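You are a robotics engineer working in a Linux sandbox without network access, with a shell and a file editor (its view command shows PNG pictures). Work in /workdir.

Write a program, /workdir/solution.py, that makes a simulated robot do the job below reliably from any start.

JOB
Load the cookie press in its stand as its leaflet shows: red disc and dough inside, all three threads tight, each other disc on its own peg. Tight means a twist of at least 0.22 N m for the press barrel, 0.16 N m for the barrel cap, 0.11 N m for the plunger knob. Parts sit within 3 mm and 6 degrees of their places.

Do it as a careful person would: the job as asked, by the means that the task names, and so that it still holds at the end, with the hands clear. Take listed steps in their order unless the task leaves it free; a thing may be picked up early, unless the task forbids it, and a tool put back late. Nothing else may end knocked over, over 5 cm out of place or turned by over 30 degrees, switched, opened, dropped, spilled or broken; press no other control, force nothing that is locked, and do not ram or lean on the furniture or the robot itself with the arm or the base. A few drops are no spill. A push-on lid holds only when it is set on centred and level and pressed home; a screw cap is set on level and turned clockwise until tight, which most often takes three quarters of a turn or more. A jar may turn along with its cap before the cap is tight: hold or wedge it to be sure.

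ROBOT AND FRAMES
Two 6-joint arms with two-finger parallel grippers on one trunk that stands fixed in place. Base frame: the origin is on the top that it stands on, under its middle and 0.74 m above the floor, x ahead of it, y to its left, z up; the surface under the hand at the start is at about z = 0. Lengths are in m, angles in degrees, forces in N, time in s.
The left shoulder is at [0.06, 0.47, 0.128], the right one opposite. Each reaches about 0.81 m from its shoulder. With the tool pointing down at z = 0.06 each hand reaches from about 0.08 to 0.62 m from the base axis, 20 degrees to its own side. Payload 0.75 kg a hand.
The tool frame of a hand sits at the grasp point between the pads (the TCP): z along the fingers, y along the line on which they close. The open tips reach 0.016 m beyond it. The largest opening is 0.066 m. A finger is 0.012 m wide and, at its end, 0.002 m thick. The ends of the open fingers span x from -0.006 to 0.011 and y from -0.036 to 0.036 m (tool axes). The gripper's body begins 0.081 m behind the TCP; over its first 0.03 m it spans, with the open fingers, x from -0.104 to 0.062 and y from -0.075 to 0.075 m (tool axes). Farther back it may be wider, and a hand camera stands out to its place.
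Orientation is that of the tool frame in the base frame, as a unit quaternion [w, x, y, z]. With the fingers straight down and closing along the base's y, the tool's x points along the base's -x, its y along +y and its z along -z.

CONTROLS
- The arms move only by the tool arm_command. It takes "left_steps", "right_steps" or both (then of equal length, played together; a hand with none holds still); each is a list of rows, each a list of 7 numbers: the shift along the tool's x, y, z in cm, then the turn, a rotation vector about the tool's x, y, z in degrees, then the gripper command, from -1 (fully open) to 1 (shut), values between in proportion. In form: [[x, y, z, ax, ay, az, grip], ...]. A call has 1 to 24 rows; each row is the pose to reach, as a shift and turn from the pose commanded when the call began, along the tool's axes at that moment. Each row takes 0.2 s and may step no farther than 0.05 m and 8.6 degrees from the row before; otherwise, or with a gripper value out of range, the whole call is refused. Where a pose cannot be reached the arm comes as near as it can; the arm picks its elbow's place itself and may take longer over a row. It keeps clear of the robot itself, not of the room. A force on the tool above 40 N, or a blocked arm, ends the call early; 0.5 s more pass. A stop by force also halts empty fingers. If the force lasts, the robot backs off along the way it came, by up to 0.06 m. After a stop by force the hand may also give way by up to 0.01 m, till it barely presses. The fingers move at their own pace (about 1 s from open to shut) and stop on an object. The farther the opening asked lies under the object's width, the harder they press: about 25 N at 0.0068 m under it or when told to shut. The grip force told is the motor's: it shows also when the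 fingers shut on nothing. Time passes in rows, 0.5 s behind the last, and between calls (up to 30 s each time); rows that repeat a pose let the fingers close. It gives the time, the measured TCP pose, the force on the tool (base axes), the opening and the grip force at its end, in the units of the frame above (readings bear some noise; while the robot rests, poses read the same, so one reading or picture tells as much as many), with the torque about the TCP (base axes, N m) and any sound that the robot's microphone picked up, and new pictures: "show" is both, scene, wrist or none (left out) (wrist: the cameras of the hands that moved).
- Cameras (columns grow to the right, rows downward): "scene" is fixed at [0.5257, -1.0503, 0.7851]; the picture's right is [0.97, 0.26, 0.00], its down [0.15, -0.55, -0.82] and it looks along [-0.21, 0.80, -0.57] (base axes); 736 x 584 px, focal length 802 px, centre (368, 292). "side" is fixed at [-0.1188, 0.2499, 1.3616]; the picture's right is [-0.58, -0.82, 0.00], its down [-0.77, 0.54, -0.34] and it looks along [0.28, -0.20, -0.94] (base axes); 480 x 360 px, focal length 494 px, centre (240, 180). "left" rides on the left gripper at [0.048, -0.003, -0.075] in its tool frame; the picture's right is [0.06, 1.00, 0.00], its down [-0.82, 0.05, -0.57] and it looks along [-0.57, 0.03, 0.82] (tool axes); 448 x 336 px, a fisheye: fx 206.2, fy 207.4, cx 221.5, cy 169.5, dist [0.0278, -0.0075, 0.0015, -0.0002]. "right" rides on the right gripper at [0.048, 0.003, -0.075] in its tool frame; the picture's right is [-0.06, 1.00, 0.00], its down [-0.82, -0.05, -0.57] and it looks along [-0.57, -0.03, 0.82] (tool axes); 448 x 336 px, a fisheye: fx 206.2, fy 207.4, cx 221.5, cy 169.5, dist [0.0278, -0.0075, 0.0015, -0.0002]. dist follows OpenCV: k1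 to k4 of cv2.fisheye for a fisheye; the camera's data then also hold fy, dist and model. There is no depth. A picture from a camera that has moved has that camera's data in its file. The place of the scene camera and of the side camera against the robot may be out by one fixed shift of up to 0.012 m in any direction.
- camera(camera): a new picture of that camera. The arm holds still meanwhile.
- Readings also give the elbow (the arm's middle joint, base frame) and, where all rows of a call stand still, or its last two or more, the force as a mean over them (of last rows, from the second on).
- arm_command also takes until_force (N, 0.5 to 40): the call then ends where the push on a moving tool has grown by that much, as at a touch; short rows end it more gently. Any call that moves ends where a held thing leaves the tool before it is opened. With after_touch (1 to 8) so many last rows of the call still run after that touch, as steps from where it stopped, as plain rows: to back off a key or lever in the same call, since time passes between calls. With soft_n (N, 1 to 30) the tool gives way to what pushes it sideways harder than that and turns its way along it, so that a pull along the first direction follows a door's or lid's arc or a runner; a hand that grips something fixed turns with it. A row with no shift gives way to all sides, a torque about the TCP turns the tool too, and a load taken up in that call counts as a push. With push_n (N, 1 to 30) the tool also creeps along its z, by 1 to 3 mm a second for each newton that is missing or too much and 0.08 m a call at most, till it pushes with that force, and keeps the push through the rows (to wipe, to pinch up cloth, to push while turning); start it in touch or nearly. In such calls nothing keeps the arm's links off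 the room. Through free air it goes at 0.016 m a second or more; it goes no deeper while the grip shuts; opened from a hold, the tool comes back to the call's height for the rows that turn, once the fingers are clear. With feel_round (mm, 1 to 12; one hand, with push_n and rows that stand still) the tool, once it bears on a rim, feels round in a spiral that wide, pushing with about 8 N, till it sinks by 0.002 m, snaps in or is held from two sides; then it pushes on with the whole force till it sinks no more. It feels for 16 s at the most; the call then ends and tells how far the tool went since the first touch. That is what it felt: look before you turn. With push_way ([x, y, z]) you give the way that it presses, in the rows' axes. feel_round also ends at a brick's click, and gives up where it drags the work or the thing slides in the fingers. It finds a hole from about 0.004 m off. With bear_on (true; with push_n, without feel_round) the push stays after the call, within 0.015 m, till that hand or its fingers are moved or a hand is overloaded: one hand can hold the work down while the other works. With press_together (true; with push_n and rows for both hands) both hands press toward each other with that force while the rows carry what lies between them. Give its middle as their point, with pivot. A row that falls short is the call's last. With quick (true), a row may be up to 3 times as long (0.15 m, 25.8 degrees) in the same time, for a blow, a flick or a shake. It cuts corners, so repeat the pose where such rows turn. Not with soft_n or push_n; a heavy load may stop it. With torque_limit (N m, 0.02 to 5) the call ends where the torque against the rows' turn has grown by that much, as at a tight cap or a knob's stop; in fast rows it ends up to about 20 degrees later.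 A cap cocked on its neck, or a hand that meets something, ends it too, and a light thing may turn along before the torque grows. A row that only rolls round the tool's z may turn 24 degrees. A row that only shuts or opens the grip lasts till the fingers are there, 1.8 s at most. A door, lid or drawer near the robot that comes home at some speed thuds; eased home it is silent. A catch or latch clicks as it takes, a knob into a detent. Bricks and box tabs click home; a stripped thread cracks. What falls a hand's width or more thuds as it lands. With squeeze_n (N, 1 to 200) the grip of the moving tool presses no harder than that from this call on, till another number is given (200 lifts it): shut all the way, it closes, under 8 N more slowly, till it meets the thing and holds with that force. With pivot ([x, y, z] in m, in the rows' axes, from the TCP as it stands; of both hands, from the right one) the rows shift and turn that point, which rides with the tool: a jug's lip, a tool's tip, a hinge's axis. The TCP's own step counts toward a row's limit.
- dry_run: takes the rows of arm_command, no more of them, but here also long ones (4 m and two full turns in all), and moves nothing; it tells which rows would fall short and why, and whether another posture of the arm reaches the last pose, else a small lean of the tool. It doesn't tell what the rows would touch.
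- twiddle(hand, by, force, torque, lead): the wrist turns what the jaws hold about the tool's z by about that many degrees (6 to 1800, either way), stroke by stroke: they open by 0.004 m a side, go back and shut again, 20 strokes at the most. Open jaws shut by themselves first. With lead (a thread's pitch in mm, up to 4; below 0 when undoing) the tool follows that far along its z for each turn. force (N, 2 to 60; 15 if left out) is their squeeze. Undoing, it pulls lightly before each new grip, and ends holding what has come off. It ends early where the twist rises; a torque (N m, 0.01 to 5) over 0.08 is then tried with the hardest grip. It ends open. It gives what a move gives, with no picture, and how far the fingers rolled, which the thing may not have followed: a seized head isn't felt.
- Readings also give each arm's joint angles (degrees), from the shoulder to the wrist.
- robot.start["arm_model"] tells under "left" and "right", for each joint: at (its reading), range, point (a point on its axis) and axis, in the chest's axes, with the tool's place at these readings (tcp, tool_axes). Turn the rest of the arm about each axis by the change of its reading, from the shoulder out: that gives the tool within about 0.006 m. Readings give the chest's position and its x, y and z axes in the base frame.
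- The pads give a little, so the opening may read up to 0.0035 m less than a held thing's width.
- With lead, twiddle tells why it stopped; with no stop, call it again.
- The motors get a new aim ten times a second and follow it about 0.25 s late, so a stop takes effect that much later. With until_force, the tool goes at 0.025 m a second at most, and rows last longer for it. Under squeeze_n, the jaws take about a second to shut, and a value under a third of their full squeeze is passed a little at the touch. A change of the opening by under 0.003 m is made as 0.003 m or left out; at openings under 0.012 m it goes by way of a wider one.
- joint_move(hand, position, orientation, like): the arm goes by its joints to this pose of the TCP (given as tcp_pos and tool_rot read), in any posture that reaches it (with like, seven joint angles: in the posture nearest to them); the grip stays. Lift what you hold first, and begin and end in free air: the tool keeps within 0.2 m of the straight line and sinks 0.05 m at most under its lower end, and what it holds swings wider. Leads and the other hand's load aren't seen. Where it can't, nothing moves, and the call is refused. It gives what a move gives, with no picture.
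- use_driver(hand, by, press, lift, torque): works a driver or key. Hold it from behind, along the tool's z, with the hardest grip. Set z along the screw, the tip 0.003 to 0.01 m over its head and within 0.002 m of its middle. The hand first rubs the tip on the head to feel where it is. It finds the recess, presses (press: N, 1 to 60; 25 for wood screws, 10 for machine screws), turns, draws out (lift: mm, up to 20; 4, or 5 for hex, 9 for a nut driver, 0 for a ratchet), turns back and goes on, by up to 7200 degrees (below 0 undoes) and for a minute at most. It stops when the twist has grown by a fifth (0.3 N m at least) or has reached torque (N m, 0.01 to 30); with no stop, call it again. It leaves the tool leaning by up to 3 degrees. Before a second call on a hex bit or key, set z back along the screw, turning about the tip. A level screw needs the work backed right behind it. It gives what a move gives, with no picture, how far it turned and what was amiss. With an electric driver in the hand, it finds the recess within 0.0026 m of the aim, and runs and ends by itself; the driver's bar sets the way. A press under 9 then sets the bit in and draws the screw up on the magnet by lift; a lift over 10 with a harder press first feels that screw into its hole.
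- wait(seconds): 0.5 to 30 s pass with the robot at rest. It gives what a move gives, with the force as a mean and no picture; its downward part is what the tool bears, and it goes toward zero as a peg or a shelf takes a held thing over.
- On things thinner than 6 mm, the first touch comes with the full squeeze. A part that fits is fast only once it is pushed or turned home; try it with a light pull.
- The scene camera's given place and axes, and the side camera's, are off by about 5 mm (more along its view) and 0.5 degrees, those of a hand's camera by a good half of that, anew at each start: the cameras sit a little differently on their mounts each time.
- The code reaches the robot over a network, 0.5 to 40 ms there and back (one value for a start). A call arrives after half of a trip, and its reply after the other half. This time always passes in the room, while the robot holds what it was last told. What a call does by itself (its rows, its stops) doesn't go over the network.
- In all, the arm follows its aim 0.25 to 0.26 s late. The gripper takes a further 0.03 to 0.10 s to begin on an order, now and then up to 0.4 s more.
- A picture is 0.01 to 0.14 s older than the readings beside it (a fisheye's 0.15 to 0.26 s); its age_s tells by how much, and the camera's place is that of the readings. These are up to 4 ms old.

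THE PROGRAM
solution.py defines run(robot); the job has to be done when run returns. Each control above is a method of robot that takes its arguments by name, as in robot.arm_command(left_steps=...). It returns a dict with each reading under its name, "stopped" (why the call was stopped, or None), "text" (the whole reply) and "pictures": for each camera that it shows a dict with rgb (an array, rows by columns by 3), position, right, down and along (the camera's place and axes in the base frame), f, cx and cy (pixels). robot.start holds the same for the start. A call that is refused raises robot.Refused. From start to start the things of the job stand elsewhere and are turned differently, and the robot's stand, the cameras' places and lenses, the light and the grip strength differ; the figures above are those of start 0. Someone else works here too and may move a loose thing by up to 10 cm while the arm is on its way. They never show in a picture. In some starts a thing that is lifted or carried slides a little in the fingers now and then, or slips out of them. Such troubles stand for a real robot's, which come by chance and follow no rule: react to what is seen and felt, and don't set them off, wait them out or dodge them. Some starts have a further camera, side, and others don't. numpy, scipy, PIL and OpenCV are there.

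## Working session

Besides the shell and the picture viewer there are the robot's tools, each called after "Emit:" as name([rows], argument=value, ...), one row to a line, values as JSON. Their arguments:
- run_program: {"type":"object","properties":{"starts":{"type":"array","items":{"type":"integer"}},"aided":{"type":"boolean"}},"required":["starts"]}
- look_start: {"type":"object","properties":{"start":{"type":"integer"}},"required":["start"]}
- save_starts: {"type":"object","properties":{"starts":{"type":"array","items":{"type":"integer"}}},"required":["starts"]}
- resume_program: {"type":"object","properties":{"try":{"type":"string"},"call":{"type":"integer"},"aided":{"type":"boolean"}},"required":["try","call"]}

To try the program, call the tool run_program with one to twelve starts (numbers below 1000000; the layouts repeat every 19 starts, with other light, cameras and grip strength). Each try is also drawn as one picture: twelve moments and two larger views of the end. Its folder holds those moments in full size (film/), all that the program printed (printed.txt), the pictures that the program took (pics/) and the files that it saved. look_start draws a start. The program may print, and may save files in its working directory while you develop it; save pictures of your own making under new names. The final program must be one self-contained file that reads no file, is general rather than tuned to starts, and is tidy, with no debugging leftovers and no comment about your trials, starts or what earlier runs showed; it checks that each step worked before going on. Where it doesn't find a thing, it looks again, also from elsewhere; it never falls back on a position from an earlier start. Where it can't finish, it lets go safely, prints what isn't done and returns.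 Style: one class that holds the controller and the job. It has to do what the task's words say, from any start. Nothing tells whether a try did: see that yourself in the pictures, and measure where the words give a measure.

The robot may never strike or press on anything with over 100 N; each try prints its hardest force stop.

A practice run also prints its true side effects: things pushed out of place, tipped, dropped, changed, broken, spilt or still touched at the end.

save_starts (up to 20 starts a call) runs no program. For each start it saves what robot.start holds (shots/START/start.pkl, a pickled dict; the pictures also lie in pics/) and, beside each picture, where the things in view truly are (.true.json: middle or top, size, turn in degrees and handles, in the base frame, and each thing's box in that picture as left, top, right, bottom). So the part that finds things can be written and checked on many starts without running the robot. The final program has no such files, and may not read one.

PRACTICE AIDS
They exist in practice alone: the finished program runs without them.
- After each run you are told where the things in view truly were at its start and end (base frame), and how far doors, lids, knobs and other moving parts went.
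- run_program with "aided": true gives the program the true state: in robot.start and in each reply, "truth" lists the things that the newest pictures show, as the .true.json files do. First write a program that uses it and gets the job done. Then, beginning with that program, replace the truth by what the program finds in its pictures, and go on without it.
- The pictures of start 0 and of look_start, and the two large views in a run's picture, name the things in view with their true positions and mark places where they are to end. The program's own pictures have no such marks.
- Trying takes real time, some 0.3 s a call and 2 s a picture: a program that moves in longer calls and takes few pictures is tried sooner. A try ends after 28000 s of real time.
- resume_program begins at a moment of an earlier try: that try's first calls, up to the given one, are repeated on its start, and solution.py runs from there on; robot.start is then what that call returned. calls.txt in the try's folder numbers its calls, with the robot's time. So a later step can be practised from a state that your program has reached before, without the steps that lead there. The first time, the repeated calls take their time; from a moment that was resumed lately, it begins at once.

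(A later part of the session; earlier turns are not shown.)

```bash
cd /workdir && cat src/f_screw.py src/g_job.py src/z_run.py
```

```text
    # ------------------------------------------------------------ screwing

    def sweeps(self, arm, name):
        """For a hand that turns a part: each lean with its postures in clockwise order, None where there is none."""
        frame = pose(self.places[name][:3, 3])
        for lean in np.array([0, 12, 22, 35]) * DEG:
            grasp = grasp_frame(THREADS[name].grip, lean, TURNING_PAD)
            spins = self.bearing(arm, frame[:3, 3]) + np.arange(160, -161, -10) * DEG
            tools = [frame @ on_table(0, 0, spin) @ inverse(grasp) for spin in spins]
            postures = [self.solve(arm, tool) if self.solve(arm, shifted(tool, 0.045 * UP)) is not None else None for tool in tools]
            postures = [q if q is not None and abs(q[4]) > 20 * DEG
                        and self.clearance(arm, [q], ["arm", *self.placed], OPENING)[0] > 0.01 else None for q in postures]
            yield lean, postures

    def holds(self, arm, name):
        """The ways in which a hand can come in from the side and hold a thread's base."""
        thread = THREADS[name]
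        frame = on_table(*self.places[name][:2, 3])
        for lean, aside, climb in product(thread.leans, np.arange(-75, 76, 15) * DEG, (0.01, 0.035)):
            yaw = self.bearing(arm, frame[:3, 3]) + aside
            tool = frame @ on_table(0, 0, yaw + np.pi * (lean < 0)) @ inverse(grasp_frame(thread.height, lean * DEG, thread.pad))
            back = turn_z(yaw) @ (-0.06, 0, climb)
            path = [self.solve(arm, shifted(tool, share * back)) for share in (0, 0.5, 1)]
            if all(q is not None for q in path) and np.ptp(path, axis=0).max() < 45 * DEG:
                room = self.clearance(arm, path, ["arm", thread.base, "red", "dough"], PARTS[thread.base].opening, True).min()
                cost = 0.5 * abs(path[0][3]) + 6 * max(20 * DEG - abs(path[0][4]), 0) + 150 * max(0.012 - room, 0) + 20 * climb
                if room > 0.001:
                    yield SimpleNamespace(arm=arm, tool=tool, back=back, q=path[0], cost=cost)

    def choose_screwing(self, name):
        """The holding hand's way in, and the turning hand's first posture and stroke beside it."""
        best = SimpleNamespace(cost=np.inf)
        for arm in self.arms:
            holds = list(self.holds(self.other(arm), name))
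            for lean, postures in self.sweeps(arm, name):
                spheres = [None if q is None else self.spheres(arm, q, OPENING) for q in postures]
                for hold in holds:
                    others = self.spheres(hold.arm, hold.q, PARTS[THREADS[name].base].opening)
                    first = None
                    for k, own in enumerate(spheres):
                        if own is None or (length(own[:, None, :3] - others[:, :3]) - own[:, 3:] - others[:, 3]).min() < 0.01:
                            first = None
                        elif first is None or np.abs(postures[k] - postures[k - 1]).max() > 25 * DEG:
                            first = k
                        elif k - first > 4 and (cost := hold.cost + 4 * lean + 25 / (k - first)) < best.cost:
                            best = SimpleNamespace(cost=cost, arm=arm, hold=hold, q=postures[first], stroke=(k - first) * 10 * DEG)
        if np.isinf(best.cost):
            raise Trouble(f"the hands cannot get at the {name} part together")
        return best

    def screwed(self, arm, name, tool, angle, near, push=0.0):
        """The posture that has followed a part's thread from `tool` by `angle` and aims lower by `push`, or None."""
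        thread = THREADS[name]
        depth = (PARTS[name].seat - thread.seat) / thread.turns * angle / (2 * np.pi) + 0.002 + push
        goal = shifted(about(apply(tool, (0, 0, TURNING_PAD[2])), -angle * UP) @ tool, -depth * UP)
        q = self.solve(arm, goal, near, bend=0.5 * LEAST_BEND)
        return q if q is not None and np.abs(q - near).max() < 25 * DEG else None

    def run_down(self, arm, name, tool, angle):
        """Turn briskly. Returns whether a twist stopped the hand."""
        path = [self.joints(arm)]
        for turned in np.linspace(0, angle, 2 + int(angle / (7 * DEG)))[1:]:
            if (q := self.screwed(arm, name, tool, turned, path[-1])) is None:
                break
            path.append(q)
        return "torque" in (self.follow(arm, path[1:], free=False, torque_limit=RUNNING_TORQUE) or "")

    def wind_up(self, arm, name, tool, angle, pushing):
        """Turn on step by step. Returns whether the wrist has felt the twist that is wanted.

        A stop on torque is of no use here: the hand runs past it and comes back, which loosens the thread.
        """
        thread = THREADS[name]
        twists, push = [0] * thread.readings, 0.0
        for turned in np.linspace(0, angle, 2 + int(angle / (4 * DEG)))[1:]:
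            if pushing and self.reply[arm.name + "_wrist_force"][2] < KNOB_PUSH:
                push += 0.0013
            if (q := self.screwed(arm, name, tool, turned, self.joints(arm), push)) is None:
                break
            self.follow(arm, [q], free=False)
            twists.append(self.reply[arm.name + "_wrist_torque"][2])
            if not pushing and np.mean(twists[-thread.readings:]) > thread.torque:
                return True
        if pushing:
            self.press(arm, -0.8 * push)
        return False

    def stroke(self, arm, holder, name, tool, angle, manner):
        """Grip a part and turn it clockwise: "run" it down briskly, "wind" it up, or "push" on it while winding.

        Returns whether the twist ended the stroke.
        """
        base = THREADS[name].base
        if self.sink(arm, tool) > 0.004:
            raise Trouble(f"the fingers do not get round the {name} part")
        self.set_fingers(arm, 0)
        before = self.tool(arm)
        self.press(arm, 0.002)
        self.set_fingers(holder, 0)
        for hand, part in ((arm, name), (holder, base)):
            if abs(hand.gap - PARTS[part].width + 0.001) > 0.004:
                raise Trouble(f"the {hand.name} hand does not hold the {part} part")
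        if manner == "run":
            ended = self.run_down(arm, name, before, angle)
        else:
            ended = self.wind_up(arm, name, before, angle, manner == "push")
        turned = (heading(before[:3, 1]) - heading(self.tool(arm)[:3, 1]) + 10 * DEG) % (2 * np.pi) - 10 * DEG
        self.turns[name] += turned / (2 * np.pi)
        self.set_fingers(holder, PARTS[base].opening)
        self.set_fingers(arm, OPENING)
        return ended

    def reach_in(self, holder, tool, back):
        """Bring the holding hand in from the side. A level move says little of the joints' friction, so its height is set last."""
        for share in (0.7, 0):
            goal = shifted(tool, share * back)
            self.settle(holder, goal, back=0.2 * back)
            for _ in range(6):
                if abs(high := self.miss(holder, goal)[2]) > 0.0025:
                    self.press(holder, np.clip(high, -0.004, 0.004))

    def screw(self, name):
        """Bring one hand in to hold a thread's base while the other turns the part tight."""
        thread, mark = THREADS[name], "barrel" if name == "barrel" else "cap"
        plan = self.choose_screwing(name)
        arm, holder = plan.arm, plan.hold.arm
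        self.park(arm)
        self.set_fingers(arm, OPENING)
        self.set_fingers(holder, PARTS[thread.base].opening)
        planned = self.places[name][:3, 3].copy()
        view = self.view_stand(holder, np.array([WELL_X, 0, thread.height]), (30, 15, 45, 0))
        shift = np.r_[self.sight_placed(view, mark) - planned[:2], 0]
        if length(shift) > 0.008:
            raise Trouble(f"the {mark} part has moved")
        hold = shifted(plan.hold.tool, shift)
        self.travel(holder, self.solve(holder, shifted(hold, plan.hold.back)))
        try:
            self.reach_in(holder, hold, plan.hold.back)
            grasp = inverse(self.forward(arm, plan.q)) @ pose(planned)
            twisted = self.turn_tight(arm, holder, name, mark, plan.q, grasp, plan.stroke)
        finally:
            self.set_fingers(holder, PARTS[thread.base].opening)
            self.set_fingers(arm, OPENING)
            self.lift(arm, 0.03)
            self.glide(holder, shifted(hold, plan.hold.back), 0.01, free=False)
        self.places[name] = self.home(name, thread.seat)
        self.tight.append(name)
        self.withdraw()
        self.check_thread(arm, name, twisted)

    def check_thread(self, arm, name, twisted):
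        """Look how far a part has gone down its thread: it may need more turns, or not have caught at all."""
        thread = THREADS[name]
        travel = PARTS[name].seat - thread.seat
        high = 0.0 if self.is_seated(arm, name) else self.foot(name) - thread.seat
        if twisted and high < 0.0025:
            return
        self.tight.remove(name)
        if 0.0025 <= high < travel - 0.0015:
            self.turns[name] = thread.turns * (1 - high / travel)
            raise Trouble(f"the {name} part is not yet down")
        self.placed.remove(name)
        self.turns[name] = 0.0
        raise Trouble(f"the {name} part turns without its thread")

    def turn_tight(self, arm, holder, name, mark, q, grasp, angle):
        """Run a part down its thread stroke by stroke, and wind it up when it is near its seat; False if no twist is felt.

        A twist that comes early may be a passing touch, so it is tried twice more. The plunger's thin
        rod slips in the holding hand before the knob is tight, so the knob gets two more strokes with
        a growing push: then the dough holds the plunger's head as well.
        """
        thread, part = THREADS[name], PARTS[name]
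        low = part.height - thread.grip + 0.012
        self.travel(arm, self.solve(arm, shifted(pose(self.places[name][:3, 3]) @ inverse(grasp), (low + 0.012) * UP), q, bend=0.5 * LEAST_BEND))
        manners = ["run"] * 3 + ["wind"] + ["push"] * 2 * (name == "knob")
        for _ in range(3 + len(manners) + int(max(thread.turns - self.turns[name], 0) * 2 * np.pi / angle)):
            left = (thread.turns - self.turns[name]) * 2 * np.pi
            if left < 30 * DEG:
                manners = [manner for manner in manners if manner != "run"]
            axis = self.sight_placed(self.without(self.look(arm), [name] if name != mark else []), mark)
            foot = np.interp(self.turns[name], (0, thread.turns), (part.seat, thread.seat))
            self.places[name] = on_table(*axis, z=self.stand[2, 3] + foot)
            tool = self.places[name] @ inverse(grasp)
            self.settle(arm, shifted(tool, low * UP), 0.0007 if name == "cap" else 0.0012)
            wanted = left - 12 * DEG if manners[0] == "run" else 100 * DEG
            if self.stroke(arm, holder, name, tool, min(angle, wanted), manners[0]) or manners[0] == "push":
                del manners[0]
            self.lift(arm, low + 0.012 - self.miss(arm, tool)[2])
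            if not manners:
                return True
            self.swing(arm, self.solve(arm, shifted(tool, (low + 0.012) * UP), q, bend=0.5 * LEAST_BEND))
        return False

    # ------------------------------------------------------------ the job

    def put(self, name):
        """Take a part, bring it to its place and see that it sits there."""
        if name in self.lost or name not in self.places:
            arm = min(self.arms, key=lambda each: length(self.tool(each)[:3, 3] - self.places.get(name, self.stand)[:3, 3]))
            last = self.places.get(name)
            if last is not None and self.on_stand(last):
                if self.is_seated(arm, name):
                    return self.placed.append(name)
                self.places[name] = last
            self.search(arm, name)
        arm = self.take(name)
        self.insert(arm)
        if name == "red" and not self.is_seated(arm, "ring"):
            self.lose(name)
            self.placed.remove("ring")
            self.reject("ring")
        if not self.is_seated(arm, name):
            self.reject(name)
        self.placed.append(name)

    def reject(self, name):
        """A part has to be put in again, and looked for first unless it was seen beside its seat."""
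        if np.allclose(self.places[name], self.home(name, PARTS[name].seat)):
            self.lose(name)
        raise Trouble(f"the {name} part does not sit in its place")

    def withdraw(self):
        """Free both hands and draw them back, the higher one first."""
        for arm in self.arms:
            if arm.held:
                self.set_down(arm)
            self.set_fingers(arm, OPENING)
        for arm in sorted(self.arms, key=lambda each: -self.tool(each)[2, 3]):
            with suppress(Trouble):
                self.park(arm)

    def attempt(self, step):
        """Do a step, and after trouble withdraw and begin it again."""
        for number in range(1, ATTEMPTS + 1):
            try:
                if number > 1:
                    self.withdraw()
                return step()
            except (Trouble, self.robot.Refused) as trouble:
                if number == ATTEMPTS:
                    raise
                print(f"Trying again: {trouble}.")

    def steps_left(self):
        """What the leaflet still asks for, in its order."""
        return [(verb, name) for name in PARTS for verb, done in (("put", self.placed), ("screw", self.tight))
                if name not in done and (verb == "put" or name in THREADS)]

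    def advance(self):
        verb, name = self.steps_left()[0]
        (self.put if verb == "put" else self.screw)(name)

    def load_press(self):
        self.attempt(self.calibrate)
        self.attempt(self.survey)
        for _ in range(2 * len(PARTS)):
            if self.steps_left():
                self.attempt(self.advance)

    def work(self):
        """Do the job; whatever comes of it, end with empty hands that are out of the way."""
        try:
            self.load_press()
        except (Trouble, self.robot.Refused) as trouble:
            print(f"Giving up: {trouble}.")
        with suppress(Trouble, self.robot.Refused):
            self.withdraw()
        undone = [f"{verb} the {name} part" for verb, name in self.steps_left()]
        print(f"Not done: {', '.join(undone)}." if undone else "The cookie press is loaded.")


def run(robot):
    CookiePressLoader(robot).work()
```

```bash
cd /workdir && cat src/c_motion.py | sed -n 1,200p
```

```text
class CookiePressLoader:
    """Drives both arms through the job."""

    def __init__(self, robot):
        self.robot = robot
        self.arms = [self.describe_arm(name, robot.start) for name in ("left", "right")]
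        self.reply = None
        self.note(robot.start)
        self.stand = None
        self.leaflet = None
        self.places = {}
        self.placed = []
        self.tight = []
        self.turns = dict.fromkeys(THREADS, 0.0)
        self.lost = set()
        self.trays = []
        self.rails = np.zeros(2)
        self.barrel_end_known = False

    # ------------------------------------------------------------ kinematics
    # Joint angles here are true ones: the readings plus the offsets that calibration finds.

    @staticmethod
    def describe_arm(name, start):
        model = start["arm_model"][name]
        points = np.array(model["point"])
        upper = points[3] - points[1]
        side = np.sign(points[1][1])
        sign = np.where([1, 0, 0, 1, 0, 1], np.sign(model["axis"][0][2]), 1)
        return SimpleNamespace(
            name=name, side=side, sign=sign, shoulder=points[1] + np.round(start["chest position"], 3),
            upper=length(upper), crank=np.arccos(upper[2] / length(upper)) - model["at"][1] * DEG,
            fore=length(points[5] - points[3]), hand=length(model["tcp"] - points[5]),
            limits=np.sort(np.array(model["range"])[JOINTS] * DEG * sign[:, None], axis=1),
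            offsets=np.zeros(6), mount=np.zeros(6), calibrated=False, learnt_lag=np.zeros((2, 6)),
            read=None, aim=None, gap=OPENING, grip=-1.0, held=None, grasp=None, view=None)

    @staticmethod
    def chain(arm, q):
        """The elbow, the wrist and the tool's pose."""
        swing = turn_z(q[0])
        elbow = arm.shoulder + arm.upper * (swing @ turn_y(q[1] + arm.crank))[:, 2]
        fore = swing @ turn_y(q[1] + q[2])
        wrist = elbow + arm.fore * fore[:, 2]
        axes = fore @ turn_z(q[3]) @ turn_y(q[4]) @ turn_z(q[5])
        return elbow, wrist, pose(wrist + arm.hand * axes[:, 2], axes)

    def forward(self, arm, q):
        return self.chain(arm, q)[2]

    @staticmethod
    def reach(arm, bend=LEAST_BEND):
        return np.sqrt(arm.upper ** 2 + arm.fore ** 2 + 2 * arm.upper * arm.fore * np.cos(bend))

    @staticmethod
    def wrist_joints(arm, wrist):
        """The first three joint angles that put the wrist at a point within reach."""
        way = wrist - arm.shoulder
        bend = np.arccos(np.clip((way @ way - arm.upper ** 2 - arm.fore ** 2) / (2 * arm.upper * arm.fore), -1, 1))
        lean = np.arctan2(length(way[:2]), way[2]) - np.arctan2(arm.fore * np.sin(bend), arm.upper + arm.fore * np.cos(bend))
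        return np.array([heading(way), lean - arm.crank, bend + arm.crank])

    def solve(self, arm, tool, near=None, bend=LEAST_BEND):
        """Joint angles for a tool pose, in the posture nearest to `near`; None if there are none."""
        wrist = tool[:3, 3] - arm.hand * tool[:3, 2]
        if length(wrist - arm.shoulder) > self.reach(arm, bend) + 1e-9:
            return None
        first = self.wrist_joints(arm, wrist)
        rest = (turn_z(first[0]) @ turn_y(first[1] + first[2])).T @ tool[:3, :3]
        roll, pitch, spin = heading(rest[:, 2]), np.arccos(np.clip(rest[2, 2], -1, 1)), np.arctan2(rest[2, 1], -rest[2, 0])
        postures = [np.r_[first, roll, pitch, spin], np.r_[first, wrapped(roll + np.pi), -pitch, wrapped(spin + np.pi)]]
        near = np.zeros(6) if near is None else near
        q = min(postures, key=lambda each: abs(each[3] - near[3]))
        return q if (np.abs(q - arm.offsets - arm.limits.mean(1)) < np.ptp(arm.limits, axis=1) / 2 - 2 * DEG).all() else None

    def lag(self, arm, q):
        """How far weight and friction leave each joint from its aim, after a falling and a rising move."""
        def height(q):
            elbow, wrist, tool = self.chain(arm, q)
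            return 0.3 * elbow[2] + 0.2 * wrist[2] + 0.5 * tool[2, 3]

        levers = np.array([height(q) - height(q + 1e-4 * e) for e in np.eye(6)]) / 1e-4
        return BARE_LAG + LOAD_LAG * levers + arm.learnt_lag

    def joints(self, arm):
        return arm.read + arm.offsets

    def tool(self, arm):
        return self.forward(arm, self.joints(arm))

    def other(self, arm):
        return self.arms[arm is self.arms[0]]

    # ------------------------------------------------------------ talking to the robot

    def note(self, reply):
        """Take in a reply's readings; the tool's position sharpens the rounded joint angles."""
        self.reply = reply
        for arm in self.arms:
            q = np.array(reply[arm.name + "_joint angles"])[JOINTS] * DEG * arm.sign
            at = self.forward(arm, q)[:3, 3]
            slopes = np.stack([(self.forward(arm, q + 1e-5 * e)[:3, 3] - at) / 1e-5 for e in np.eye(6)], axis=1)
            arm.read = q + slopes.T @ np.linalg.solve(slopes @ slopes.T + 0.02 * np.eye(3), reply[arm.name + "_tcp_pos"] - at)
            arm.gap = reply[arm.name + "_finger_gap"]
            if arm.aim is None:
                arm.aim = arm.read - self.lag(arm, arm.read).mean(0)
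        for arm in self.arms:
            if arm.held and arm.gap < 0.6 * PARTS[arm.held].width:
                name, arm.held = arm.held, None
                self.lose(name)
                raise Trouble(f"the {name} part slipped from the fingers")
            if arm.held:
                self.places[arm.held] = self.tool(arm) @ arm.grasp

    def lose(self, name):
        """Note that a part has to be looked for, first on the table under its last place."""
        self.lost.add(name)
        self.places[name] = on_table(*self.places[name][:2, 3])

    def send(self, arm, aims, **options):
        """Play joint aims, in the readings' terms, as rows. Returns why they ended early, or None."""
        fine = [arm.aim]
        for q in aims:
            step = as_nudge(inverse(self.forward(arm, fine[-1])) @ self.forward(arm, q))
            fine.extend(np.linspace(fine[-1], q, 2 + int(max(length(step[:3]) / 0.04, length(step[3:]) / (7.5 * DEG))))[1:])
        for first in range(1, len(fine), 24):
            batch = fine[first:first + 24]
            origin = inverse(self.forward(arm, arm.aim))
            steps = [as_nudge(origin @ self.forward(arm, q)) for q in batch]
            rows = [[*(100 * step[:3]).tolist(), *(step[3:] / DEG).tolist(), arm.grip] for step in steps]
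            reply = self.robot.arm_command(**{arm.name + "_steps": rows}, **options)
            ended = reply["stopped"] or ("out of reach" if "out of reach" in reply["text"] else None)
            arm.aim = None if ended else batch[-1]
            self.note(reply)
            if ended:
                return ended
        return None

    def follow(self, arm, path, free=True, **options):
        """Move through true joint angles, aiming each joint ahead by its friction.

        In free air the friction is learnt from where the joints come to rest.
        """
        aims, aim, at, rising = [], arm.aim, arm.read, np.full(6, -1)
        for q in path:
            q = q - arm.offsets
            moves = np.abs(q - at) > np.array([0.025, 0.025, 0.04, 0.08, 0.06, 0.25]) * DEG
            rising = np.where(moves, q > at, rising)
            aim = np.where(moves, q - self.lag(arm, q)[rising, np.arange(6)], aim)
            at = np.where(moves, q, at)
            aims.append(aim)
        ended = self.send(arm, aims + aims[-1:], **options)
        if free and ended:
            raise Trouble(f"the {arm.name} arm was stopped: {ended}")
        if free:
            joints = np.flatnonzero(rising >= 0)
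            arm.learnt_lag[rising[joints], joints] += 0.8 * (arm.read - at)[joints]
            arm.learnt_lag = np.clip(arm.learnt_lag, -1.5 * DEG, 1.5 * DEG)
        return ended

    def straight(self, arm, q, goal, step=0.02):
        """Joint angles along a straight line of the tool from `q` to a pose; None if out of reach."""
        start = self.forward(arm, q)
        way = as_nudge(inverse(start) @ goal)
        count = int(np.ceil(max(length(way[:3]) / step, length(way[3:]) / (5 * DEG), 1)))
        path = [q]
        for k in range(1, count + 1):
            path.append(self.solve(arm, start @ nudge(way * k / count), path[-1], bend=0.5 * LEAST_BEND))
            if path[-1] is None or np.abs(path[-1] - path[-2]).max() > 25 * DEG:
                return None
        return path[1:]

    def glide(self, arm, goal, step=0.02, free=True):
        path = self.straight(arm, self.joints(arm), goal, step)
        if path is None:
            raise Trouble(f"the {arm.name} arm cannot reach {goal[:3, 3].round(3)}")
        return self.follow(arm, path, free)

    def miss(self, arm, goal, point=(0, 0, 0)):
        """Where a point that rides with the tool is, against where it would be at the goal."""
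        return apply(self.tool(arm), point) - apply(goal, point)

    def settle(self, arm, goal, within=0.0007, point=(0, 0, 0), back=0.012 * UP):
        """Bring a point of the tool to rest at its goal; its height counts less.

        Small corrections make the joints stick and jump, so each new try backs off and comes in again.
        """
        for attempt in range(6):
            path = [self.joints(arm)]
            if attempt or (self.miss(arm, goal) @ back < 0.5 * back @ back):
                path += self.straight(arm, path[0], shifted(goal, back)) or []
                path.append(path[-1])
            approach = self.straight(arm, path[-1], goal, 0.005)
            if approach is None:
                raise Trouble(f"the {arm.name} arm cannot reach {goal[:3, 3].round(3)}")
            self.follow(arm, path[1:] + approach)
            if length(self.miss(arm, goal, point) * (1, 1, 0.3)) < within * (1 + 0.15 * attempt):
                break
```

```bash
cd /workdir && cat src/c_motion.py | sed -n 200,400p; cat x2.py e16.py devbase.py
```

```text
                break

    def press(self, arm, depth):
        """Aim lower by `depth`, whatever the tool is touching."""
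        q = self.joints(arm)
        lower = self.solve(arm, shifted(self.tool(arm), -depth * UP), q, bend=0)
        self.send(arm, [arm.aim + (0 if lower is None else lower - q)] * 2)

    def sink(self, arm, goal, step=0.005):
        """Go down to a pose, and press on a little if the tool stays high. Returns how high it stays."""
        if self.miss(arm, goal)[2] > 0.004:
            self.glide(arm, goal, step, free=False)
        for _ in range(3):
            if 0.001 < self.miss(arm, goal)[2] < 0.008:
                self.press(arm, min(self.miss(arm, goal)[2], 0.002))
        return self.miss(arm, goal)[2]

    def swing(self, arm, q, splits=2):
        """Go to joint angles by the joints; this also tells exactly where the arm is aimed."""
        if q is None:
            raise Trouble(f"the {arm.name} arm's goal is out of its reach")
        arm.learnt_lag[:] = 0
        aim = q - arm.offsets - self.lag(arm, q)[(q > self.joints(arm)).astype(int), np.arange(6)]
        tool = self.forward(arm, aim)
        try:
            reply = self.robot.joint_move(
                hand=arm.name, position=tool[:3, 3].tolist(),
                orientation=np.roll(Rotation.from_matrix(tool[:3, :3]).as_quat(), 1).tolist(),
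                like=np.insert(aim * arm.sign / DEG, 2, 0).tolist())
        except self.robot.Refused:
            if splits:
                for stop in ((self.joints(arm) + q) / 2, q):
                    self.swing(arm, stop, splits - 1)
            else:
                self.follow(arm, [q])
            return
        arm.aim = None
        self.note(reply)
        if reply["stopped"] or np.abs(self.joints(arm) - q).max() > 20 * DEG:
            raise Trouble(f"the {arm.name} arm did not arrive: {reply['stopped']}")
        arm.aim = aim

    def set_fingers(self, arm, gap, squeeze=200):
        arm.grip = float(np.clip(1 - 2 * gap / OPENING, -1, 1))
        return self.send(arm, [arm.aim] * 4, squeeze_n=squeeze)

    # ------------------------------------------------------------ keeping clear

    def spheres(self, arm, q, gap=None):
        """Spheres that cover the arm, the hand and what it holds."""
        elbow, wrist, tool = self.chain(arm, q)
        finger = FINGER_SPHERES + (0, (arm.gap if gap is None else gap) / 2, 0, 0)
        local = [BODY_SPHERES, np.stack([finger, finger * (1, -1, 1, 1)], axis=1).reshape(-1, 4)]
        if arm.held:
            part = PARTS[arm.held]
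            heights = np.linspace(0.008, part.height - 0.008, 1 + int(part.height / 0.025))
            rim = circle(part.radius - 0.008, 0, None, count=8).points
            points = apply(arm.grasp, (rim + heights[:, None, None] * UP).reshape(-1, 3))
            local.append(np.c_[points, np.full(len(points), 0.009)])
        local = np.vstack(local)
        corner = arm.shoulder + arm.upper * (turn_z(q[0]) @ turn_y(q[1]))[:, 2]
        return np.vstack([np.r_[corner, 0.02], np.c_[np.linspace(elbow, wrist, 8)[:-1], np.full(7, 0.04)],
                          np.c_[apply(tool, local[:, :3]), local[:, 3]]])

    def clearance(self, arm, path, ignore=(), gap=None, landing=False):
        """For each posture of a path, the least distance of the arm from the room and the robot.

        When `landing`, the fingertips and what they hold may come down to the table or the stand.
        """
        own = np.array([self.spheres(arm, q, gap) for q in path])
        excused = 0.02 * landing * (own[..., 3] < 0.01)
        points, other = own[..., :3], self.other(arm)

        def from_box(frame, half, top):
            local = apply(inverse(frame), points)
            return length(np.maximum(np.abs(local) - (*half, top), 0))

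        def from_post(centre, radius, top):
            return np.hypot(np.maximum(length(points[..., :2] - centre[:2]) - radius, 0), np.maximum(points[..., 2] - top, 0))

        rooms = [points[..., 2] + excused, ROOM[0] - points[..., 0], ROOM[1] - points[..., 1]]
        for each in self.arms:
            rooms += [from_post(each.shoulder, 0.105, 0.015), from_post(each.shoulder, 0.07, 0.15)]
        balls = MAST_SPHERES if "arm" in ignore else np.vstack([MAST_SPHERES, self.spheres(other, self.joints(other))])
        rooms.append((length(points[:, :, None] - balls[:, :3]) - balls[:, 3]).min(-1))
        ahead, aside, up = np.moveaxis(apply(inverse(on_table(0.42, 0) if self.leaflet is None else self.leaflet), points), -1, 0)
        before = (up * LEAFLET_DEPTH - ahead * LEAFLET_HEIGHT) / np.hypot(LEAFLET_DEPTH, LEAFLET_HEIGHT)
        beside = 0 if self.leaflet is None else np.maximum(np.abs(aside) - LEAFLET_HALF_WIDTH, 0)
        rooms.append(np.hypot(np.maximum(np.maximum(before, up - LEAFLET_HEIGHT), 0), beside))
        rooms.append(np.maximum(points[..., 1] - TABLE[0, 1] + 0.04, points[..., 2] - 0.16))
        if not self.places:
            rooms.append(points[..., 2] - 0.09)
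        if self.stand is not None and "stand" not in ignore:
            rooms.append(from_box(self.stand, STAND_HALF, STAND_TOP) + excused)
            rooms += [from_post(apply(self.stand, (*peg, 0)), BOSS_RADIUS, PEG_TOP)
                      for name, peg in PEGS.items() if name not in ignore]
        for name, frame in self.places.items():
            if name not in ignore and name != arm.held:
                part = PARTS[name]
                local = apply(inverse(frame), points)
                beyond = np.abs(local[..., 2] - part.height / 2) - part.height / 2
                rooms.append(np.hypot(np.maximum(length(local[..., :2]) - part.radius, 0), np.maximum(beyond, 0)))
        return (np.min(rooms, axis=0) - own[..., 3]).min(1)

    def raised(self, arm, q, rise, tuck=0.0):
        """A posture with the wrist higher by `rise`, and drawn in by `tuck` (below 0: out) or as far as that needs."""
        way = self.chain(arm, q)[1] - arm.shoulder + rise * UP
        out = min(length(way[:2]) - tuck, np.sqrt(max(self.reach(arm) ** 2 - way[2] ** 2, 0)))
        first = self.wrist_joints(arm, arm.shoulder + turn_z(q[0]) @ (max(out, 0.15), 0, way[2]))
        pitch = q[4] + (q[1] + q[2] - first[1] - first[2]) * np.cos(q[3])
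        return np.r_[first, q[3], np.clip(pitch, *(arm.limits[4] + (6 * DEG, -6 * DEG))), q[5]]

    def travel(self, arm, goal, margin=0.025):
        """Go to a posture: up, across and down, as low as keeps clear of everything.

        Loose parts may have been moved, so a long way leads over the tallest of them.
        """
        if goal is None:
            raise Trouble(f"the {arm.name} arm's goal is out of its reach")
        start = self.joints(arm)
        first, last = (self.forward(arm, q)[:3, 3] for q in (start, goal))
        heights = first[2], last[2]
        tops = [frame[2, 3] + PARTS[name].height * frame[2, 2] + 0.03 * np.sin(tilt(frame)) + 0.015
                for name, frame in self.places.items() if name != arm.held and not self.on_stand(frame)]
        floor = max(tops, default=0) if length((last - first)[:2]) > 0.05 else 0
        ends = np.minimum(self.clearance(arm, [start, goal]) - 0.004, margin)
        best, route = -np.inf, None
        for tuck, level in [(t, z) for t in (0, 0.08, -0.05) for z in (0.0, 0.09, 0.13, 0.17, 0.21, 0.25, 0.3, 0.35)]:
            up, down = ([self.raised(arm, q, max(level - z, 0) * share, tuck * share ** (2 if tuck > 0 else 1))
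                         for share in np.linspace(0, 1, 2 + int((max(level - z, 0) + 2 * abs(tuck)) / 0.025))]
                        for q, z in zip((start, goal), heights))
            across = np.linspace(up[-1], down[-1], 3 + int(length(up[-1] - down[-1]) / (4 * DEG)))
            travelled = np.array([self.forward(arm, q)[:3, 3] for q in across])
            wanted = np.minimum(np.minimum(ends[0] + 0.3 * length(travelled - first), ends[1] + 0.3 * length(travelled - last)), margin)
            lowest = min((self.spheres(arm, q) @ (0, 0, 1, -1)).min() for q in across)
            spare = min((self.clearance(arm, across) - wanted).min(), self.clearance(arm, up).min() - ends[0],
                        self.clearance(arm, down).min() - ends[1], 0.1 * (lowest - floor))
            if spare > best:
                best, route = spare, (up, down)
            if spare >= 0:
                break
        if best < -0.6 * margin:
            raise Trouble(f"the {arm.name} arm has no clear way")
        up, down = route
        if np.abs(up[-1] - start).max() > DEG:
            self.follow(arm, up[1:])
        parts = 1 + int(abs(down[-1][0] - up[-1][0]) / (60 * DEG))
        for q in np.linspace(up[-1], down[-1], parts + 1)[1:]:
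            self.swing(arm, q)
        if np.abs(down[-1] - goal).max() > DEG:
            self.follow(arm, down[-2::-1])

    def park(self, arm):
        """Draw an arm back to its own side of the table."""
        q = self.solve(arm, pose(arm.shoulder + (0.22, -0.06 * arm.side, 0.14), pointing(-15 * DEG * arm.side)))
        if np.abs(q - self.joints(arm)).max() > 5 * DEG:
            self.travel(arm, q)

_fit=fit; FITLOG=[]
def fit(views,shape,frame,doubt,*a,**k):
    r=_fit(views,shape,frame,doubt,*a,**k); FITLOG.append(r); return r
def lastfits(n=2): return ' '.join(f'{r.share:.2f}/{r.visible:.0f}' for r in FITLOG[-n:])
class Job(Dev):
    def rel(s,name):
        t,st=s.true(name),s.true('stand')
        if not t or not st: return None
        F=on_table(*st['centre'][:2],st['yaw']*DEG); p=apply(inverse(F),t['centre'])[:2]-PEGS.get(name,(WELL_X,0))
        return f"{name} {(p*1000).round(1)} z{t['foot_top_z'][0]*1000:.0f} t{t['tilt']} y{t['yaw']:.0f}"
    def report(s,*names):
        s.robot.camera(camera='scene'); print('  TRUTH',' | '.join(str(s.rel(n)) for n in names or s.placed))
    def err(s,name,F):
        t,st=s.true(name),s.true('stand')
        if not t or F is None: return None
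        return ((middle(name,F)-t['centre'])*1000).round(1)
    def sight(s,view,name,doubt):
        r=super().sight(view,name,doubt); s.views[-1]['tag']=name; s.views[-1]['seen']=r
        print(f'   [{s.robot.n}] sight',name,lastfits(),'err',s.err(name,r),'tilt',None if r is None else round(tilt(r)/DEG,1)); return r
    def sight_held(s,arm):
        g=arm.grasp; r=super().sight_held(arm); n=arm.held; s.views[-1]['tag']='held'; s.views[-1]['seen']=s.places[n]; t=s.true(n)
        print(f'   [{s.robot.n}] held',n,lastfits(),'change',((apply(arm.grasp,PARTS[n].grip*UP)-apply(g,PARTS[n].grip*UP))*1000).round(1),round(length(arm.grasp[:3,2]-g[:3,2])/DEG,1),'err',s.err(n,s.places[n]),'foot',round(s.places[n][2,3]*1000,1),'tilt',round(tilt(s.places[n])/DEG,1),t and t['tilt'],'F',s.reply[arm.name+'_wrist_force']); return r
    def track_stand(s,view):
        r=super().track_stand(view); st=s.true('stand')
        print(f'   [{s.robot.n}] stand',r,lastfits(2),'err',((s.stand[:3,3]-[*st['centre'][:2],0])*1000).round(1),round(wrapped(heading(s.stand[:,0])-st['yaw']*DEG)/DEG,1)); return r
    def choose_grasp(s,name,frame,homeward=True):
        p=super().choose_grasp(name,frame,homeward)
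        if sys._getframe(1).f_code.co_name=='take': print(' plan',name,round(p.cost,2),*(() if np.isinf(p.cost) else (p.arm.name,'lean',round(np.arctan2(-p.grasp[0,2],-p.grasp[2,2])/DEG))))
        return p
    def choose_screwing(s,name):
        p=super().choose_screwing(name); print(' plan screw',name,round(p.cost,2),p.arm.name,'lean',round(180-tilt(s.forward(p.arm,p.q))/DEG),'stroke',round(p.stroke/DEG),'holder',(p.hold.q/DEG).round(),'lean',round(180-tilt(p.hold.tool)/DEG)); return p
    def stroke(s,arm,holder,name,tool,angle,winding):
        t=s.turns[name]; r=super().stroke(arm,holder,name,tool,angle,winding); x=s.robot.log[-3][3]; print(f'   [{s.robot.n}] stroke',round((s.turns[name]-t)*360),r,'wind',winding,'Fz',x[arm.name+'_wrist_force'][2],'Mz',x[arm.name+'_wrist_torque'][2],'gf',x[arm.name+'_gripper_force'],x[holder.name+'_gripper_force'],end=''); s.report(name,THREADS[name].base); return r
    def wind_up(s,arm,name,*p):
        k=len(s.robot.log); r=super().wind_up(arm,name,*p); L=[x[3] for x in s.robot.log[k:]]
        print('   wind',name,r,'M',[round(100*x[arm.name+'_wrist_torque'][2]) for x in L],'H',[round(-100*x[s.other(arm).name+'_wrist_torque'][2]) for x in L[-5:]],'F',[round(x[arm.name+'_wrist_force'][2]) for x in L[::3]]); return r
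    def survey(s,*a):
        r=super().survey(*a); print(' survey missing',r,' '.join(f'{n}:{length(s.err(n,F)):.0f}' for n,F in s.places.items() if s.true(n))); return r
    def put(c,n):
        super().put(n); c.report(); c.checkpoint(n)
    def screw(c,n):
        super().screw(n); c.report(); c.checkpoint(n+'_tight')
    def sight_rod(s,arm):
        b=s.places['plunger'][:3,3].copy(); r=super().sight_rod(arm); print(f'   [{s.robot.n}] rod',lastfits(1),((r-b)*1e3).round(1),'err',s.err('plunger',s.places['plunger'])); return r
    def stand_has_moved(s,arm):
        r=super().stand_has_moved(arm); print(f'   [{s.robot.n}] moved?',r,lastfits(1),((best_supported(FITLOG[-2:]).pose-s.stand)[:3,3]*1e3).round(1)); return r
    def barrel_has_caught(s,arm):
        r=super().barrel_has_caught(arm); print(f'   [{s.robot.n}] caught?',r,lastfits(3),[float(round((f.pose[2,3]-s.stand[2,3])*1e3,1)) for f in FITLOG[-3:]],s.rel('barrel')); return r
    def shows_seated(s,v,name):
        F=s.places[name]; r=super().shows_seated(v,name); x=''; s.views[-1]['tag']=name; s.views[-1]['seen']=s.places[name]
        if name in('red','dough'): x=s.rel(name)
        else: x=' '.join(f"{f.share:.2f}/{f.visible:.0f}{((f.pose-F)[:3,3]*1e3).round(1)}t{tilt(f.pose)/DEG:.1f}" for f in (max(FITLOG[-4:-2],key=lambda e:e.support),max(FITLOG[-2:],key=lambda e:e.support)))
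        print(f'   [{s.robot.n}] seated?',name,r,x); return r
    def search_stand(s,arm):
        print(f'   [{s.robot.n}] search_stand'); super().search_stand(arm); print('   found',lastfits(2))
    def load_press(c):
        if not c.arms[1].calibrated: c.attempt(c.calibrate); c.checkpoint('cal')
        if not c.places: c.attempt(c.survey); c.checkpoint('survey')
        for _ in range(20):
            if c.steps_left(): c.attempt(c.advance)
def drive(c):
    t0=time.time(); out=sys.stdout; sys.stdout=open('log.txt','w',buffering=1)
    try: c.work(); c.report()
    except Exception: traceback.print_exc(file=sys.stdout,chain=False); c.checkpoint('fail')
    sys.stdout.close(); sys.stdout=out; c.dump(); L=open('log.txt').read().split('\n')
    print('\n'.join([l[:150] for l in L if l.startswith(('Trying','Giving','Not done','The cookie','Trace'))][:12]+[l[:400] for l in L[-2:-1]]))
    print('real',round(time.time()-t0),'calls',c.robot.n,'t',c.reply['t'])
class Job(Job):
    def tellfoot(s,name,x):
        s.robot.camera(camera='scene'); t,g=s.true(name),s.true('ring')
        if t and g: print('   FOOT',name,x,'true',t['foot_top_z'],'tilt',t['tilt'],'rel',((np.array(t['centre'])-g['centre'])*1e3).round(1),'ring',g['foot_top_z'][0],g['tilt'])
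    def enter(s,arm,*a):
        r=super().enter(arm,*a); s.tellfoot(arm.held,round(r*1e3,1)); return r
    def sight_ring(s,arm):
        r=super().sight_ring(arm); print('   OFFSET',((s.places['red']-s.places['ring'])[:2,3]*1e3).round(1),'foot',round(s.foot('red')*1e3,1),'grasp',(arm.grasp[:3,3]*1e3).round(1),'F',s.reply[arm.name+'_wrist_force']); return r
    def reach_in(s,h,tool,back):
        super().reach_in(h,tool,back); print('   HOLDER miss',(s.miss(h,tool)*1e3).round(1))
def run(robot):
    drive(Job(robot))
import pickle, time, traceback, copy, sys
np.set_printoptions(suppress=True, linewidth=200, precision=2)
class Spy:
    """logs calls"""
    def __init__(s, robot):
        s._r=robot; s.start=robot.start; s.Refused=robot.Refused; s.n=0; s.log=[]; s.truth={}
        for t in robot.start.get('truth') or []: s.truth[t['name']]=t
    def __getattr__(s, name):
        f=getattr(s._r,name)
        def g(**k):
            try: o=f(**k)
            except s.Refused as e:
                print('REFUSED',name,e,{a:np.round(b,3).tolist() for a,b in k.items() if a in('position','like')}); raise
            s.n+=1
            for t in o.get('truth') or []: s.truth[t['name']]=t
            s.log.append((s.n,name,k,{a:b for a,b in o.items() if a not in('pictures','truth')}))
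            extra=[l for l in o['text'].split('\n') if not l.startswith(('t:','left_','right_','chest','taken')) and 'joints allow' not in l]
            if extra and name!='dry_run': print(f'   [{s.n} {name} t={o.get("t")}]',' | '.join(extra)[:400])
            return o
        return g
class Dev(CookiePressLoader):
    def __init__(s, robot):
        s.views=[]
        super().__init__(Spy(robot))
    def look(s, arm, *a, **k):
        v=super().look(arm,*a,**k); v.n=s.robot.n; v.held=arm.held; v.grasp=arm.grasp; v.gap=arm.gap
        d=dict(vars(v)); d['arm']=arm.name; d['rgb']=np.clip(v.rgb,0,255).astype(np.uint8); d['free']=v.free.astype(np.uint8); d['truth']=dict(s.robot.truth); d['stand']=s.stand; d['places']=dict(s.places); d['t']=s.reply['t']
        s.views.append(d)
        return v
    def dump(s):
        import gzip
        with gzip.open('dev.pkl.gz','wb',compresslevel=1) as f: pickle.dump(dict(views=s.views,log=s.robot.log,start={k:v for k,v in s.robot.start.items() if k!='pictures'},arms=s.arms),f)
    def checkpoint(s,tag):
        d={k:v for k,v in vars(s).items() if k not in('robot','views')}
        for a in s.arms: a.view=None
        pickle.dump((d,s.robot.n,s.robot.truth),open(f'ck_{tag}.pkl','wb')); print(f'== checkpoint {tag} call {s.robot.n} t={s.reply["t"]}')
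    @classmethod
    def restore(cls,robot,path):
        s=cls.__new__(cls); d,n,truth=pickle.load(open(path,'rb')); vars(s).update(d); s.robot=Spy(robot); s.robot.n=n; s.robot.truth=truth; s.views=[]
        return s
    NAMES=dict(stand='press stand',ring='nose ring',barrel='press barrel',dough='chilled dough log',plunger='press plunger',cap='barrel cap',knob='plunger knob',leaflet='press leaflet',red='red disc',blue='blue disc',green='green disc',yellow='yellow disc',saucer='white saucer',drainer='ribbed drainer')
    def true(s,name): return s.robot.truth.get(s.NAMES[name])
    def true_frame(s,name):
        t=s.true(name)
        if t is None: return None
        R=turn_z(t['yaw']*DEG)@turn_y(t['tilt']*DEG) if t['tilt']>45 else turn_z(t['yaw']*DEG)
        return pose(np.array(t['centre'])-R[:,2]*PARTS[name].height/2,R)
    def cheat(s):
        for n in PARTS:
            f=s.true_frame(n)
            if f is not None: s.places[n]=f
        t=s.true('leaflet')
        if t: s.leaflet=on_table(t['centre'][0],t['centre'][1],(t['yaw']+90)*DEG)@on_table(-0.0965,0)
    def tell(s,*names,cam='scene'):
        s.robot.camera(camera=cam)
        for n in names:
            t=s.true(n); print('   truth',n,{k:v for k,v in t.items() if k not in('name','box','size')})
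    def say(s,arm,tag=''):
        r=s.reply; T=s.tool(arm)
        print(f'{tag} [{s.robot.n}] t={r["t"]} tcp {(T[:3,3]*1000).round(1)} z-axis {(T[:2,2]/DEG).round(1)} F {r[arm.name+"_wrist_force"]} M {r[arm.name+"_wrist_torque"]} gap {arm.gap*1000:.1f} gf {r[arm.name+"_gripper_force"]} stop {r["stopped"]}')
```

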